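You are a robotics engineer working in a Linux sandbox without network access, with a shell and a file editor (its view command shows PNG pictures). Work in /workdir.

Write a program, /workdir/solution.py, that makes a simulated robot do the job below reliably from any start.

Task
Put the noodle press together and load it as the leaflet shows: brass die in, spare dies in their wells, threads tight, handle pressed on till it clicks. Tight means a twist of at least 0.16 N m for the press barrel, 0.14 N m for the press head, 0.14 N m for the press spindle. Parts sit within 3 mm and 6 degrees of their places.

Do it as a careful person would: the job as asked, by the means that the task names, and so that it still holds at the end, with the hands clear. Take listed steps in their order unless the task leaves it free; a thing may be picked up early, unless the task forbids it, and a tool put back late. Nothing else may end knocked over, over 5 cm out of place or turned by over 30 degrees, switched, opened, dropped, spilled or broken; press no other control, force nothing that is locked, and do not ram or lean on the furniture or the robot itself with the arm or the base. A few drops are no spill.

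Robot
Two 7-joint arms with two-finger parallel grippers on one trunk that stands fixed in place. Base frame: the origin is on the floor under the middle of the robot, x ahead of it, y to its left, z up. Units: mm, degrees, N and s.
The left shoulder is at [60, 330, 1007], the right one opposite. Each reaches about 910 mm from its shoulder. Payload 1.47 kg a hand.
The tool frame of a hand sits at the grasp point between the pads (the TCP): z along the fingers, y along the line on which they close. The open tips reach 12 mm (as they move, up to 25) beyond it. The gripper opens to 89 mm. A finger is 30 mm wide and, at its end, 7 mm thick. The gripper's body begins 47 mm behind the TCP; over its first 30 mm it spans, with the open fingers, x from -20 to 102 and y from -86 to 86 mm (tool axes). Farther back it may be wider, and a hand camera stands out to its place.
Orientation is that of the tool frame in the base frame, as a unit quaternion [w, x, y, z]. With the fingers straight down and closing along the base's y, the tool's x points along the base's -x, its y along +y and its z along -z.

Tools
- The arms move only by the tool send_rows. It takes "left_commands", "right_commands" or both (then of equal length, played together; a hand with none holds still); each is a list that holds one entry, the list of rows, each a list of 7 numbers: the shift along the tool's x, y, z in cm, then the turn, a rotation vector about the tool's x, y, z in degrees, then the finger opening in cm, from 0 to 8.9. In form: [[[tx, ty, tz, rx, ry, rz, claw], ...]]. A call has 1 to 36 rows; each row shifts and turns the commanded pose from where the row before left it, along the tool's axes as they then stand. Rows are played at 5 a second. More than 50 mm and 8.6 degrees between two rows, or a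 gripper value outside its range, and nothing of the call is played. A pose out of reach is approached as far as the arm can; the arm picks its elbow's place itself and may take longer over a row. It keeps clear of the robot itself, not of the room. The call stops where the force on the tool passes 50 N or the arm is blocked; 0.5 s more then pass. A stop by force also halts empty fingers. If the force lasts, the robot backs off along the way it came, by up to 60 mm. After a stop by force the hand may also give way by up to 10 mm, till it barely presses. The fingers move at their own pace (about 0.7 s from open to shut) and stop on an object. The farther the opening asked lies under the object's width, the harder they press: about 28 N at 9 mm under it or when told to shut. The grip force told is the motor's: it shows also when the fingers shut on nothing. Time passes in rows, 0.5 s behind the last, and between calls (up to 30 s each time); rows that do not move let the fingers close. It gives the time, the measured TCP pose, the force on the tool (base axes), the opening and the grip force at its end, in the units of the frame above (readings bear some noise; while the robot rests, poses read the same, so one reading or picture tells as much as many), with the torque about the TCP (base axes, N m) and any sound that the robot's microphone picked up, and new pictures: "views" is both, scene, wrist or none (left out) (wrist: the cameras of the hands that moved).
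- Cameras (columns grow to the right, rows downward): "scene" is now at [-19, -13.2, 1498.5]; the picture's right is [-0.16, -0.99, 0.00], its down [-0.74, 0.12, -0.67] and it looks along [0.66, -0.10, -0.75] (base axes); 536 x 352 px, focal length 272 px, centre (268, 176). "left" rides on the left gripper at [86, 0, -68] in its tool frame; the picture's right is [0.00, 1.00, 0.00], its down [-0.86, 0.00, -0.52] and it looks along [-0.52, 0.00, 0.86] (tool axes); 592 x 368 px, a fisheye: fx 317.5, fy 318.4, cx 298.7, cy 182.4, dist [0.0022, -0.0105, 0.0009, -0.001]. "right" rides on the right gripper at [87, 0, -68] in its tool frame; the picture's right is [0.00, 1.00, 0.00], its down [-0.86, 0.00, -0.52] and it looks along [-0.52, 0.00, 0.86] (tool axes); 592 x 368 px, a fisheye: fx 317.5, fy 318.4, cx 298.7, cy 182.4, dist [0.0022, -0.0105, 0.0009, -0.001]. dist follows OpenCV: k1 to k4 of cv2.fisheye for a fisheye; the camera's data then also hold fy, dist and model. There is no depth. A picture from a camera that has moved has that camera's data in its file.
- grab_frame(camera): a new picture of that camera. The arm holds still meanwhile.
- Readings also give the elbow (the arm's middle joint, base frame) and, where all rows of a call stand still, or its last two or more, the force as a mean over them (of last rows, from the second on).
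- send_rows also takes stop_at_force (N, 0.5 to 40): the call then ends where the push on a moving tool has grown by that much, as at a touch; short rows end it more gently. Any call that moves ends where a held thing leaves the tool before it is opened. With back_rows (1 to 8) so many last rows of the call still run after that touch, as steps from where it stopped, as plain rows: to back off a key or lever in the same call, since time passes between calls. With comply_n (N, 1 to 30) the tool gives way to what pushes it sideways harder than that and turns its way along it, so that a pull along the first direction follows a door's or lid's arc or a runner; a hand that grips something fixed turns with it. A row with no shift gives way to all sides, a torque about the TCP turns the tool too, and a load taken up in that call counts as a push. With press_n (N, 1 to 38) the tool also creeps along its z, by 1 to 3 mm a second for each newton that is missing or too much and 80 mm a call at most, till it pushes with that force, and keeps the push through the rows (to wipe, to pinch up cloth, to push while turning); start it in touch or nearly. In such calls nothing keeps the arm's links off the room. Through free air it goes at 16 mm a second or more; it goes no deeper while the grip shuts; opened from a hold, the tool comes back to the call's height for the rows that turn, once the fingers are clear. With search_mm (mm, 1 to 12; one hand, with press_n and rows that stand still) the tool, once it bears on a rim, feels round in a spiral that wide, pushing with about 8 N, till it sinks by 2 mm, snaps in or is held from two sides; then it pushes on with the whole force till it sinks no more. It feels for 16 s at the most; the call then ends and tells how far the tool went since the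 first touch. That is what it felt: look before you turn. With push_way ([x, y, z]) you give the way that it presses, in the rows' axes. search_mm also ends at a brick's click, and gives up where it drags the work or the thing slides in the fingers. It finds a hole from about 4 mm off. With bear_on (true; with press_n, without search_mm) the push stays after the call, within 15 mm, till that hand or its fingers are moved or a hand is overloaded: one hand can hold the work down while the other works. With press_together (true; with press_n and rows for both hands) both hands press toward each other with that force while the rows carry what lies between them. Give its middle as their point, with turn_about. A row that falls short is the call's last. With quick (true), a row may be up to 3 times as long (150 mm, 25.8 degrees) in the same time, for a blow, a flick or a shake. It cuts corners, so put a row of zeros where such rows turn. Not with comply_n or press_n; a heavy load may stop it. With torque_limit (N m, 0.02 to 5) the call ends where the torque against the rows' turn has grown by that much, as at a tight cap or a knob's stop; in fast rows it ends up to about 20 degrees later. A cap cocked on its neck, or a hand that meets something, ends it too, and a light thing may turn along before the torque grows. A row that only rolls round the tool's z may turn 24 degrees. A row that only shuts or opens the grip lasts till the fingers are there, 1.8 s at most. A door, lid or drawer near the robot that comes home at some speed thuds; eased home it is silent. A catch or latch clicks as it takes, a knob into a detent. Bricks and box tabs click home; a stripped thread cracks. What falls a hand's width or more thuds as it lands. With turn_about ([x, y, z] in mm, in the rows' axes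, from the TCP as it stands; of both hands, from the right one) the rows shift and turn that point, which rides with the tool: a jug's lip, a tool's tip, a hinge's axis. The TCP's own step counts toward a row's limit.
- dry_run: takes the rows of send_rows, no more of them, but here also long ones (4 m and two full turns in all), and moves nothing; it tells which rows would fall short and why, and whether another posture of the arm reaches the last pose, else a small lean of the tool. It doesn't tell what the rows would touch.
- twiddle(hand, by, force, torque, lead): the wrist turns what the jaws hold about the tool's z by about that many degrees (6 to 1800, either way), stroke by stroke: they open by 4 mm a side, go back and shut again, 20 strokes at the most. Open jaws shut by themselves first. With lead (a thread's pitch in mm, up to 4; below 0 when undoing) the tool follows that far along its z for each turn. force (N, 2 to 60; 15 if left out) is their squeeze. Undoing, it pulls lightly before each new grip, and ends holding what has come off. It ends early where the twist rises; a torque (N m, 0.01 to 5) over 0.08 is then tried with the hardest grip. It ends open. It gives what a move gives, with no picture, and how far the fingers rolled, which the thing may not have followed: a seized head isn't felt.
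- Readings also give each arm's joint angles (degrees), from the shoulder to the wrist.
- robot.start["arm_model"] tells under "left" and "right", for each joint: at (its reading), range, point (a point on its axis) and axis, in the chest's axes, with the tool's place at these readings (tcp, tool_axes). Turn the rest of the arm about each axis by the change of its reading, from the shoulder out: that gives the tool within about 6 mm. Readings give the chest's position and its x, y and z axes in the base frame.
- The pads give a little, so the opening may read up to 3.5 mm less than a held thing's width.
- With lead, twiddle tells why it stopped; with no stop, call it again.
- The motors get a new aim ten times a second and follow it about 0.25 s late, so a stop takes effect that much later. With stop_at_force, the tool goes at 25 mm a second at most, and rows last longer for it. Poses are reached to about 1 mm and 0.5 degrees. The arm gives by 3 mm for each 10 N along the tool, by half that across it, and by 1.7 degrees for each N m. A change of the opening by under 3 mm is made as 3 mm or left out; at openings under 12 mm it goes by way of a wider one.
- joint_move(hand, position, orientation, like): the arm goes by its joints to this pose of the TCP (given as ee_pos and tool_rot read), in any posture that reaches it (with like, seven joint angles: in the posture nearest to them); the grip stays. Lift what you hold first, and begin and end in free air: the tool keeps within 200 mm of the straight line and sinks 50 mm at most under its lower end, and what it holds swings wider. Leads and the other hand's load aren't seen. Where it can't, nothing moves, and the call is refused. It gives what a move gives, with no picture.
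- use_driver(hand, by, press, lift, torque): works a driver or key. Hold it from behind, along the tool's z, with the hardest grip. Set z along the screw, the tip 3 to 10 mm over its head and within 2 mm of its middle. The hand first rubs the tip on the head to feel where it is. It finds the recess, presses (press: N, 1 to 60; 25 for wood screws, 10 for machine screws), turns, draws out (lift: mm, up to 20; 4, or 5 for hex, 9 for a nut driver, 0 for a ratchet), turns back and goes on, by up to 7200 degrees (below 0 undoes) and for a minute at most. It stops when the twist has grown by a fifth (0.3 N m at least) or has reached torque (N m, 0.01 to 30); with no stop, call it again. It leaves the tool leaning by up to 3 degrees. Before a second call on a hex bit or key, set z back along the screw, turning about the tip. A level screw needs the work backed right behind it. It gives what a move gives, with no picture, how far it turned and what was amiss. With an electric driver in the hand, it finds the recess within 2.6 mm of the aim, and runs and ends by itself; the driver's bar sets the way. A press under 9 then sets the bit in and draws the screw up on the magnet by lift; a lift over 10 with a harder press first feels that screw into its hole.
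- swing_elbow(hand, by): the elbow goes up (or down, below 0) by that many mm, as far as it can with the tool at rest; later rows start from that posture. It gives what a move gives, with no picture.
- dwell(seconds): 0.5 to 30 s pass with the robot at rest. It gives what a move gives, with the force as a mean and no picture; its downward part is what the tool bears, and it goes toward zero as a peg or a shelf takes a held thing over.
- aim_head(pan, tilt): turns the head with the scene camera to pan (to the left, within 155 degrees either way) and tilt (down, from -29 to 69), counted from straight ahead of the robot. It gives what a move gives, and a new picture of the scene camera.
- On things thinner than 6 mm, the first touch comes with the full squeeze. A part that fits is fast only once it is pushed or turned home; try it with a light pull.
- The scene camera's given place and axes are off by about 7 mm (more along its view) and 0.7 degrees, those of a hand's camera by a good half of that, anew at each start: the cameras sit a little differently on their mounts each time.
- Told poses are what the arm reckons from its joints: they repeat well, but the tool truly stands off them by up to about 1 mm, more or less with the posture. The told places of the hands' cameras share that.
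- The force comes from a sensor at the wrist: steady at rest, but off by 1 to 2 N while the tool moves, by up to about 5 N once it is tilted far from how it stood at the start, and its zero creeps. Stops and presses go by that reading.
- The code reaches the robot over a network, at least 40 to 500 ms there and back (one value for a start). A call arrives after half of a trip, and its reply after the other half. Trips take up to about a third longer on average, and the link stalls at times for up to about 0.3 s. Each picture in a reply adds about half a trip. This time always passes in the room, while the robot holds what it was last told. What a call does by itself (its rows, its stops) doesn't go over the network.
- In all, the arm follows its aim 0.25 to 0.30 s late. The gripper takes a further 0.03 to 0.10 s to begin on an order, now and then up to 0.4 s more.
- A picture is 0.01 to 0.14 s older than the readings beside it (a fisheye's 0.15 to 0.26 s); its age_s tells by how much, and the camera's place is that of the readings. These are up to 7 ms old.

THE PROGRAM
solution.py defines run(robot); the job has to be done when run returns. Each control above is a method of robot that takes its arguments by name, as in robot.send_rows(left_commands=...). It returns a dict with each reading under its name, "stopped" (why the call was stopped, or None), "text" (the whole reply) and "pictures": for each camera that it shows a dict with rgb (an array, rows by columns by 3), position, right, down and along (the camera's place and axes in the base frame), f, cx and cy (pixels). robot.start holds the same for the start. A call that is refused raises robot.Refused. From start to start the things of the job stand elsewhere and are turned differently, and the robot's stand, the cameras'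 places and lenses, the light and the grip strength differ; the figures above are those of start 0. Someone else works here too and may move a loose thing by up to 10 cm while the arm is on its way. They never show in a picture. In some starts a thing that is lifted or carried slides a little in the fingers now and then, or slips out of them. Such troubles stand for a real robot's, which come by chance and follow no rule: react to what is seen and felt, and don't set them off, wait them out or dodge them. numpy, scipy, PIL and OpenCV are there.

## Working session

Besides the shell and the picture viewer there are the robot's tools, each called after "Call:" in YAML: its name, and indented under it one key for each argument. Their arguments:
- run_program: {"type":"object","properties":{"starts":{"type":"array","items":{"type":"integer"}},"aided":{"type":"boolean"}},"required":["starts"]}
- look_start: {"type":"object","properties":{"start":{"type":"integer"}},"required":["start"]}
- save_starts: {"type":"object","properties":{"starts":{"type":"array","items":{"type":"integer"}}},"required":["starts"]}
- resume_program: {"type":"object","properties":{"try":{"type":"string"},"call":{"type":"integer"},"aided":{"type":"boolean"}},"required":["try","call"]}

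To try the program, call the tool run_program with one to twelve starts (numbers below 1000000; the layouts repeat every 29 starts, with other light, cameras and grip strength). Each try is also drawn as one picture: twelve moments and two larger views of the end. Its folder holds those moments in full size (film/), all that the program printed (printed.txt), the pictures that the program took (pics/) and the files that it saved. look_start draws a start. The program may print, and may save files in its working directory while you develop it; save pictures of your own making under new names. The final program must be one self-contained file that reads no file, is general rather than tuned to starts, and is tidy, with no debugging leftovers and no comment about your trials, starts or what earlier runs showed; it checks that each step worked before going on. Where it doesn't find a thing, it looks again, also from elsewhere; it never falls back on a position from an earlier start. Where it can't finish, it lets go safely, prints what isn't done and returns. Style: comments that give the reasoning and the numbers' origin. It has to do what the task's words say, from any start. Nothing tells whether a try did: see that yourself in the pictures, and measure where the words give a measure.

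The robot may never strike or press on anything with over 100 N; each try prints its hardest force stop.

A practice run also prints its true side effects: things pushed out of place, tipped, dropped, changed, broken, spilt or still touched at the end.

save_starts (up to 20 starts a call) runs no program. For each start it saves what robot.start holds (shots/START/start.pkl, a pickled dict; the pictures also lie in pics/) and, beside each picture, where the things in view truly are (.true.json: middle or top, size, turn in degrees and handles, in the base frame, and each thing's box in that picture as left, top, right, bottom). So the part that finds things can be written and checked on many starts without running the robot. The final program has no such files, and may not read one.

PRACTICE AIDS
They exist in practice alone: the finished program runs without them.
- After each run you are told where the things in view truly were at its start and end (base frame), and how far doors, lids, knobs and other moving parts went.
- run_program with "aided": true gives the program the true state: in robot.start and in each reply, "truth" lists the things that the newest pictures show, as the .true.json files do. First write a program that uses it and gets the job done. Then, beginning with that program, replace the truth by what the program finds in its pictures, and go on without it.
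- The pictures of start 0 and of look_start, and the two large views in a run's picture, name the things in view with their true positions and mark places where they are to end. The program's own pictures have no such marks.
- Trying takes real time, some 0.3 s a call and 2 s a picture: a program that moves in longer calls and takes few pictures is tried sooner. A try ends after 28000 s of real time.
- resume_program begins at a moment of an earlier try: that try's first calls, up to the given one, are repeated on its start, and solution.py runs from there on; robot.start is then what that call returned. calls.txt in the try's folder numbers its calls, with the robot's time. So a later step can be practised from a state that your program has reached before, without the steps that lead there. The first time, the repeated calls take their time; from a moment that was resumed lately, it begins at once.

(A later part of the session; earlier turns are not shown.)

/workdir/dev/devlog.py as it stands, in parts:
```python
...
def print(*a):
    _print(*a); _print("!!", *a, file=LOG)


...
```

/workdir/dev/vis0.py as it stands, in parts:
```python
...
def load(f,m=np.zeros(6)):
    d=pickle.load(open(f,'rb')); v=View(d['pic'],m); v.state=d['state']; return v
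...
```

View /workdir/runs/085_start240/film.png

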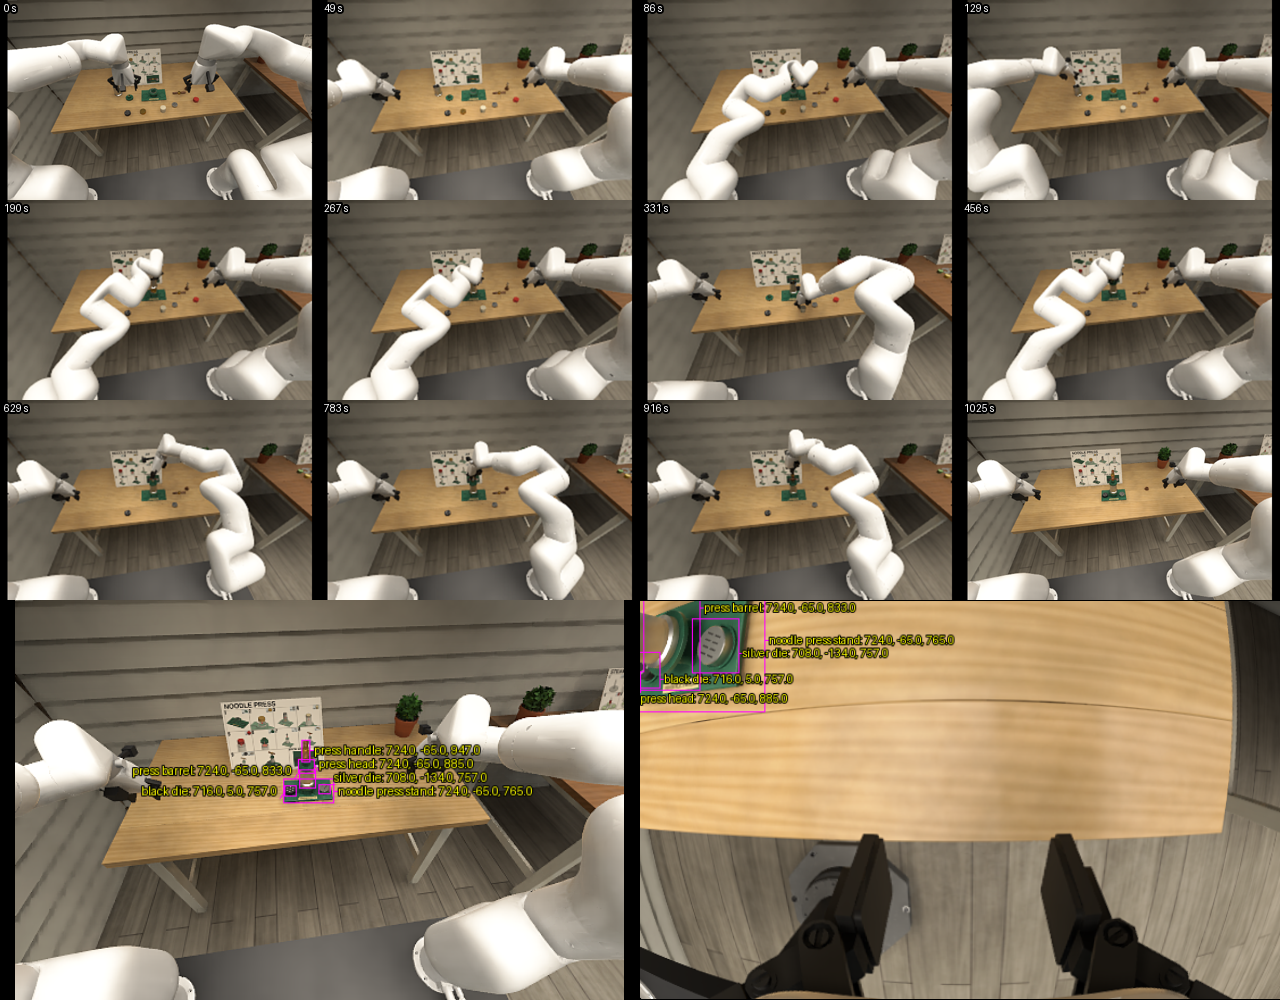

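```bash
cd /workdir && head -75 runs/085_start240/calls.txt | cut -c1-230; ls runs/085_start240/pics | head -50; grep -n "on their way down" solution.py; for s in 238 239 240 241 242 243 244 245 246 247; do echo "== $s"; cat runs/085_start$s/printed.txt; cmp runs/085_start$s/solution.py solution.py; done
```

```text
1 3.5 s joint_move
2 7.0 s joint_move
3 10.4 s send_rows
4 10.6 s grab_frame
5 12.7 s send_rows
6 13.0 s grab_frame
7 15.1 s send_rows
8 15.4 s grab_frame
9 17.4 s send_rows
10 17.7 s grab_frame
11 19.8 s send_rows
12 21.8 s send_rows
13 22.0 s grab_frame
14 24.1 s send_rows
15 24.4 s grab_frame
16 26.5 s send_rows
17 26.8 s grab_frame
18 28.9 s send_rows
19 29.1 s grab_frame
20 49.3 s send_rows
21 52.6 s send_rows
22 52.9 s grab_frame
23 56.3 s send_rows
24 56.5 s grab_frame
25 59.7 s send_rows
26 59.9 s grab_frame
27 62.5 s send_rows
28 62.7 s grab_frame
29 65.0 s send_rows
30 65.2 s grab_frame
31 68.4 s send_rows
32 68.6 s grab_frame
33 73.9 s send_rows
34 79.2 s send_rows
35 79.4 s grab_frame
36 82.8 s send_rows
37 83.1 s grab_frame
38 86.2 s send_rows
39 86.5 s grab_frame
40 89.0 s send_rows
41 89.2 s grab_frame
42 91.5 s send_rows
43 91.7 s grab_frame
44 94.9 s send_rows
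45 95.1 s grab_frame
46 99.4 s send_rows
47 99.6 s grab_frame
48 102.3 s send_rows
49 102.5 s grab_frame
50 104.1 s send_rows
51 106.0 s send_rows
52 107.2 s send_rows
53 108.4 s send_rows
54 110.2 s send_rows
55 110.4 s grab_frame
56 112.2 s send_rows
57 115.4 s send_rows
58 115.9 s grab_frame
59 117.5 s send_rows
60 119.8 s send_rows
61 121.5 s send_rows
62 123.3 s send_rows
63 125.2 s send_rows
64 125.5 s grab_frame
65 129.2 s send_rows
66 129.5 s grab_frame
67 132.1 s send_rows
68 132.3 s grab_frame
69 133.9 s send_rows
70 135.8 s send_rows
71 137.4 s send_rows
72 139.6 s send_rows
73 142.9 s send_rows
74 143.2 s grab_frame
75 145.3 s send_rows
000_left.json
000_left.png
000_right.json
000_right.png
000_scene.json
000_scene.png
005_right.json
005_right.png
008_right.json
008_right.png
010_right.json
010_right.png
012_right.json
012_right.png
016_left.json
016_left.png
019_left.json
019_left.png
021_left.json
021_left.png
023_left.json
023_left.png
028_right.json
028_right.png
031_right.json
031_right.png
033_right.json
033_right.png
036_right.json
036_right.png
038_right.json
038_right.png
041_right.json
041_right.png
046_left.json
046_left.png
048_left.json
048_left.png
051_left.json
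051_left.png
053_left.json
053_left.png
056_left.json
056_left.png
058_left.json
058_left.png
061_left.json
061_left.png
063_left.json
063_left.png
1491:            raise Trouble(f"the fingers met something on their way down to the {name}")
1561:            raise Trouble(f"the fingers met something on their way down behind the {part.name}")
1700:            raise Trouble(f"the fingers met something on their way down to the {name}")
== 238
Trouble: the piston is not in the right hand.
The press is assembled and loaded.
== 239
The press is assembled and loaded.
== 240
Trouble: the fingers met something on their way down to the barrel.
The press is assembled and loaded.
== 241
Trouble: the dough is no longer where it was.
Trouble: the piston is not in the right hand.
The press is assembled and loaded.
== 242
Trouble: the stand is no longer where it was.
The press is assembled and loaded.
== 243
Trouble: the piston is not in the right hand.
The press is assembled and loaded.
== 244
Trouble: the black die is not in the left hand.
The press is assembled and loaded.
== 245
Trouble: the brass die is no longer where it was.
The press is assembled and loaded.
== 246
Trouble: the brass die is no longer where it was.
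The press is assembled and loaded.
== 247
The press is assembled and loaded.
```

```bash
cd /workdir && sed -n 1462,1510p solution.py; sed -n 75,110p runs/085_start240/calls.txt; ls runs/085_start240/pics/*.png | sed -n 24,50p; python3 - <<'E'
import json,glob
for f in sorted(glob.glob('runs/085_start240/pics/*.json'))[22:48]:
    d=json.load(open(f)); print(f[-16:], {k:d[k] for k in d if k in('position','t','time')})
E
```

```text
    def get_ready(self):
        if self.bench.stand is None:
            self.survey()
        for arm in self.arms[::-1]:
            if arm.side not in self.tables:
                self.calibrate(arm)

    # ---- picking up and setting down ----

    def lifted(self, arm, pose):
        """The pose, raised until the load is free of holder or tube, but so little that a part
        stays on its foot if it slips."""
        poses = pose.moved(np.arange(11, 42, 3)[:, None] * UP)
        free = self.bench.clearance(poses, arm.hold.balls()) > 6
        return pose._replace(p=poses.p[free.argmax() if free.any() else -1])

    def pick(self, plan):
        arm, part, bench = plan.arm, plan.hold.part, self.bench
        name, rise = part.name, plan.rise()
        # First from high enough to clear the part if it has been moved a little, then from close by.
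        for back, span in ((80, 42), (0, 6)):
            self.travel(arm, self.backed(arm, plan.grasp(bench.loose[name]).moved(rise), back), gap=plan.opening)
            spot, likeness = self.eyes.locate(arm.look(), name, span)
            if likeness < SEEN * LOOKS[name][0] / 0.7 or np.linalg.norm(spot.foot - bench.loose[name].foot) > 12:
                raise Trouble(f"the {name} is no longer where it was")
            bench.loose[name] = spot
        pose = plan.grasp(spot)
        arm.go(pose.moved(rise - 8 * UP))
        if arm.move(pose, step=5, stop_at_force=6) and arm.now().p[2] > pose.p[2] + 3:
            raise Trouble(f"the fingers met something on their way down to the {name}")
        if not arm.reply["stopped"]:
            arm.settle(pose)
        else:
            arm.move(arm.now().moved(UP))       # off the table, so that the jaws can close
        self.eyes.fallen.add(name)
        if name == "dough":
            # It dents from 7 N; 4 mm under its width is 2 N, which carries it.  Squeezed and in the
            # fingers' shade it has no clear edges to measure.
            arm.grip(part.width - 4, plan.hold)
            if arm.read("finger_force") < 1.6:      # the jaws' least step adds about 2.5 N
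                arm.grip(part.width - 7, plan.hold)
        else:
            if plan.opening > part.width + 21:      # a bar that is swung into line rides up on the pads
                arm.grip(0)
                arm.grip(part.width + 8)
            arm.grip(0, plan.hold)
            spot, likeness = self.eyes.locate(arm.look(), name, 4)
            if likeness < 0.5 * SEEN:
                arm.grip(plan.opening)
75 145.3 s send_rows
76 145.7 s grab_frame
77 147.8 s send_rows
78 148.1 s grab_frame
79 150.4 s send_rows
80 150.6 s grab_frame
81 152.5 s send_rows
82 154.3 s send_rows
83 154.5 s grab_frame
84 156.7 s send_rows
85 156.9 s grab_frame
86 159.0 s send_rows
87 159.3 s grab_frame
88 161.4 s send_rows
89 161.7 s grab_frame
90 168.7 s send_rows
91 171.9 s send_rows
92 172.2 s grab_frame
93 174.8 s send_rows
94 175.1 s grab_frame
95 176.7 s send_rows
96 179.5 s send_rows
97 180.6 s send_rows
98 181.8 s send_rows
99 183.6 s send_rows
100 183.8 s grab_frame
101 185.5 s send_rows
102 190.4 s send_rows
103 190.7 s grab_frame
104 192.9 s send_rows
105 194.9 s send_rows
106 196.1 s send_rows
107 199.2 s send_rows
108 201.2 s send_rows
109 202.4 s send_rows
110 204.4 s send_rows
runs/085_start240/pics/061_left.png
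runs/085_start240/pics/063_left.png
runs/085_start240/pics/070_left.png
runs/085_start240/pics/074_left.png
runs/085_start240/pics/081_left.png
runs/085_start240/pics/084_left.png
runs/085_start240/pics/086_left.png
runs/085_start240/pics/093_left.png
runs/085_start240/pics/096_left.png
runs/085_start240/pics/098_left.png
runs/085_start240/pics/100_left.png
runs/085_start240/pics/104_right.png
runs/085_start240/pics/106_right.png
runs/085_start240/pics/108_right.png
runs/085_start240/pics/110_right.png
runs/085_start240/pics/114_left.png
runs/085_start240/pics/116_left.png
runs/085_start240/pics/123_left.png
runs/085_start240/pics/127_left.png
runs/085_start240/pics/138_left.png
runs/085_start240/pics/200_right.png
runs/085_start240/pics/202_right.png
runs/085_start240/pics/211_right.png
runs/085_start240/pics/218_right.png
runs/085_start240/pics/220_right.png
runs/085_start240/pics/222_right.png
runs/085_start240/pics/226_right.png
cs/058_left.json {'position': [724.5, -54.0, 983.8]}
cs/061_left.json {'position': [592.5, 15.8, 963.0]}
cs/063_left.json {'position': [613.0, 0.7, 886.4]}
cs/070_left.json {'position': [612.5, 0.8, 859.0]}
cs/074_left.json {'position': [778.1, -96.2, 934.0]}
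cs/081_left.json {'position': [728.8, -68.5, 983.7]}
cs/084_left.json {'position': [797.6, 227.7, 1034.7]}
cs/086_left.json {'position': [828.7, 222.0, 962.1]}
cs/093_left.json {'position': [561.9, 51.6, 1124.8]}
cs/096_left.json {'position': [589.8, 160.1, 1119.7]}
cs/098_left.json {'position': [563.3, 270.2, 1124.6]}
cs/100_left.json {'position': [587.6, 380.0, 1119.9]}
s/104_right.json {'position': [590.9, -479.0, 1118.8]}
s/106_right.json {'position': [563.7, -369.1, 1123.8]}
s/108_right.json {'position': [590.5, -258.5, 1119.3]}
s/110_right.json {'position': [564.9, -150.3, 1123.6]}
cs/114_left.json {'position': [790.2, 286.1, 1034.9]}
cs/116_left.json {'position': [822.9, 287.4, 962.8]}
cs/123_left.json {'position': [822.4, 285.6, 911.1]}
cs/127_left.json {'position': [773.2, -57.8, 1012.3]}
cs/138_left.json {'position': [770.2, -58.7, 1019.8]}
s/200_right.json {'position': [609.7, -98.5, 977.7]}
s/202_right.json {'position': [622.8, -93.3, 898.5]}
s/211_right.json {'position': [793.7, -36.3, 1029.3]}
s/218_right.json {'position': [762.0, -51.2, 1062.3]}
s/220_right.json {'position': [682.6, -410.5, 958.5]}
```

```bash
cd /workdir && python3 - <<'E'
from PIL import Image
n=['084_left','086_left','114_left','116_left']
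ims=[Image.open(f'runs/085_start240/pics/{k}.png').convert('RGB') for k in n]
w,h=ims[0].size
o=Image.new('RGB',(2*w,2*h))
for i,m in enumerate(ims): o.paste(m,((i%2)*w,(i//2)*h))
o.save('/tmp/touch240.png')
E
```

```text
(no output)
```

View /tmp/touch240.png

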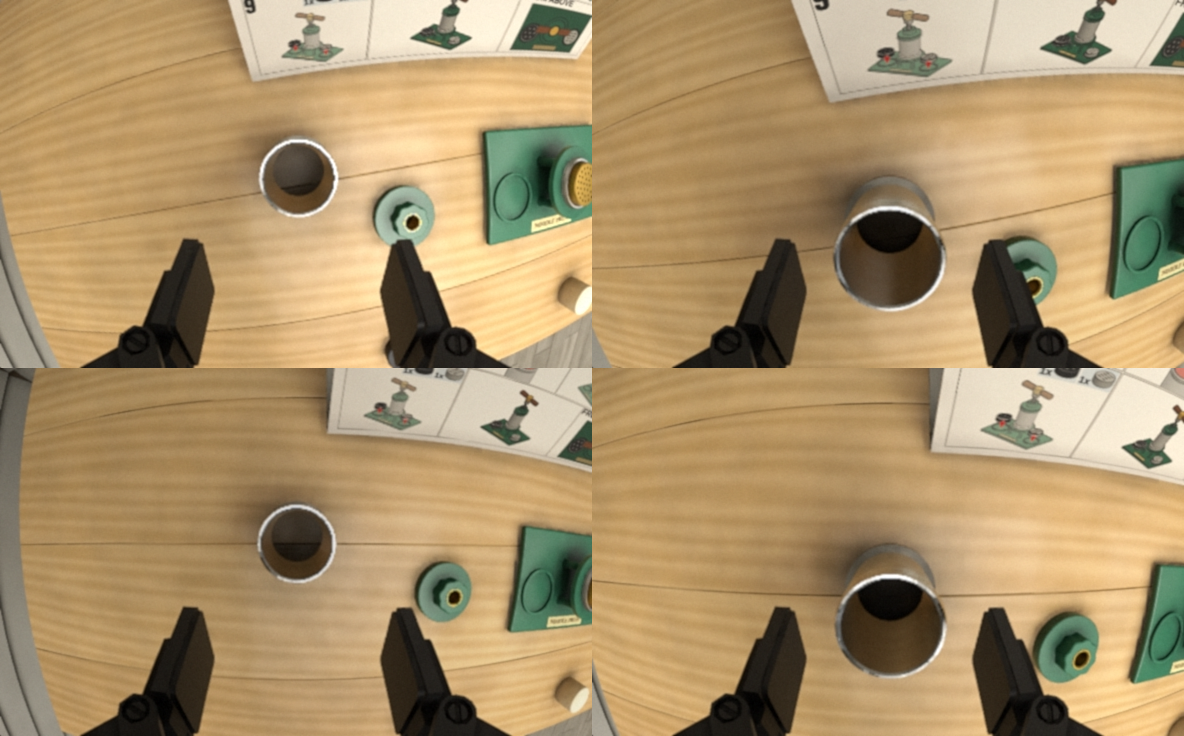

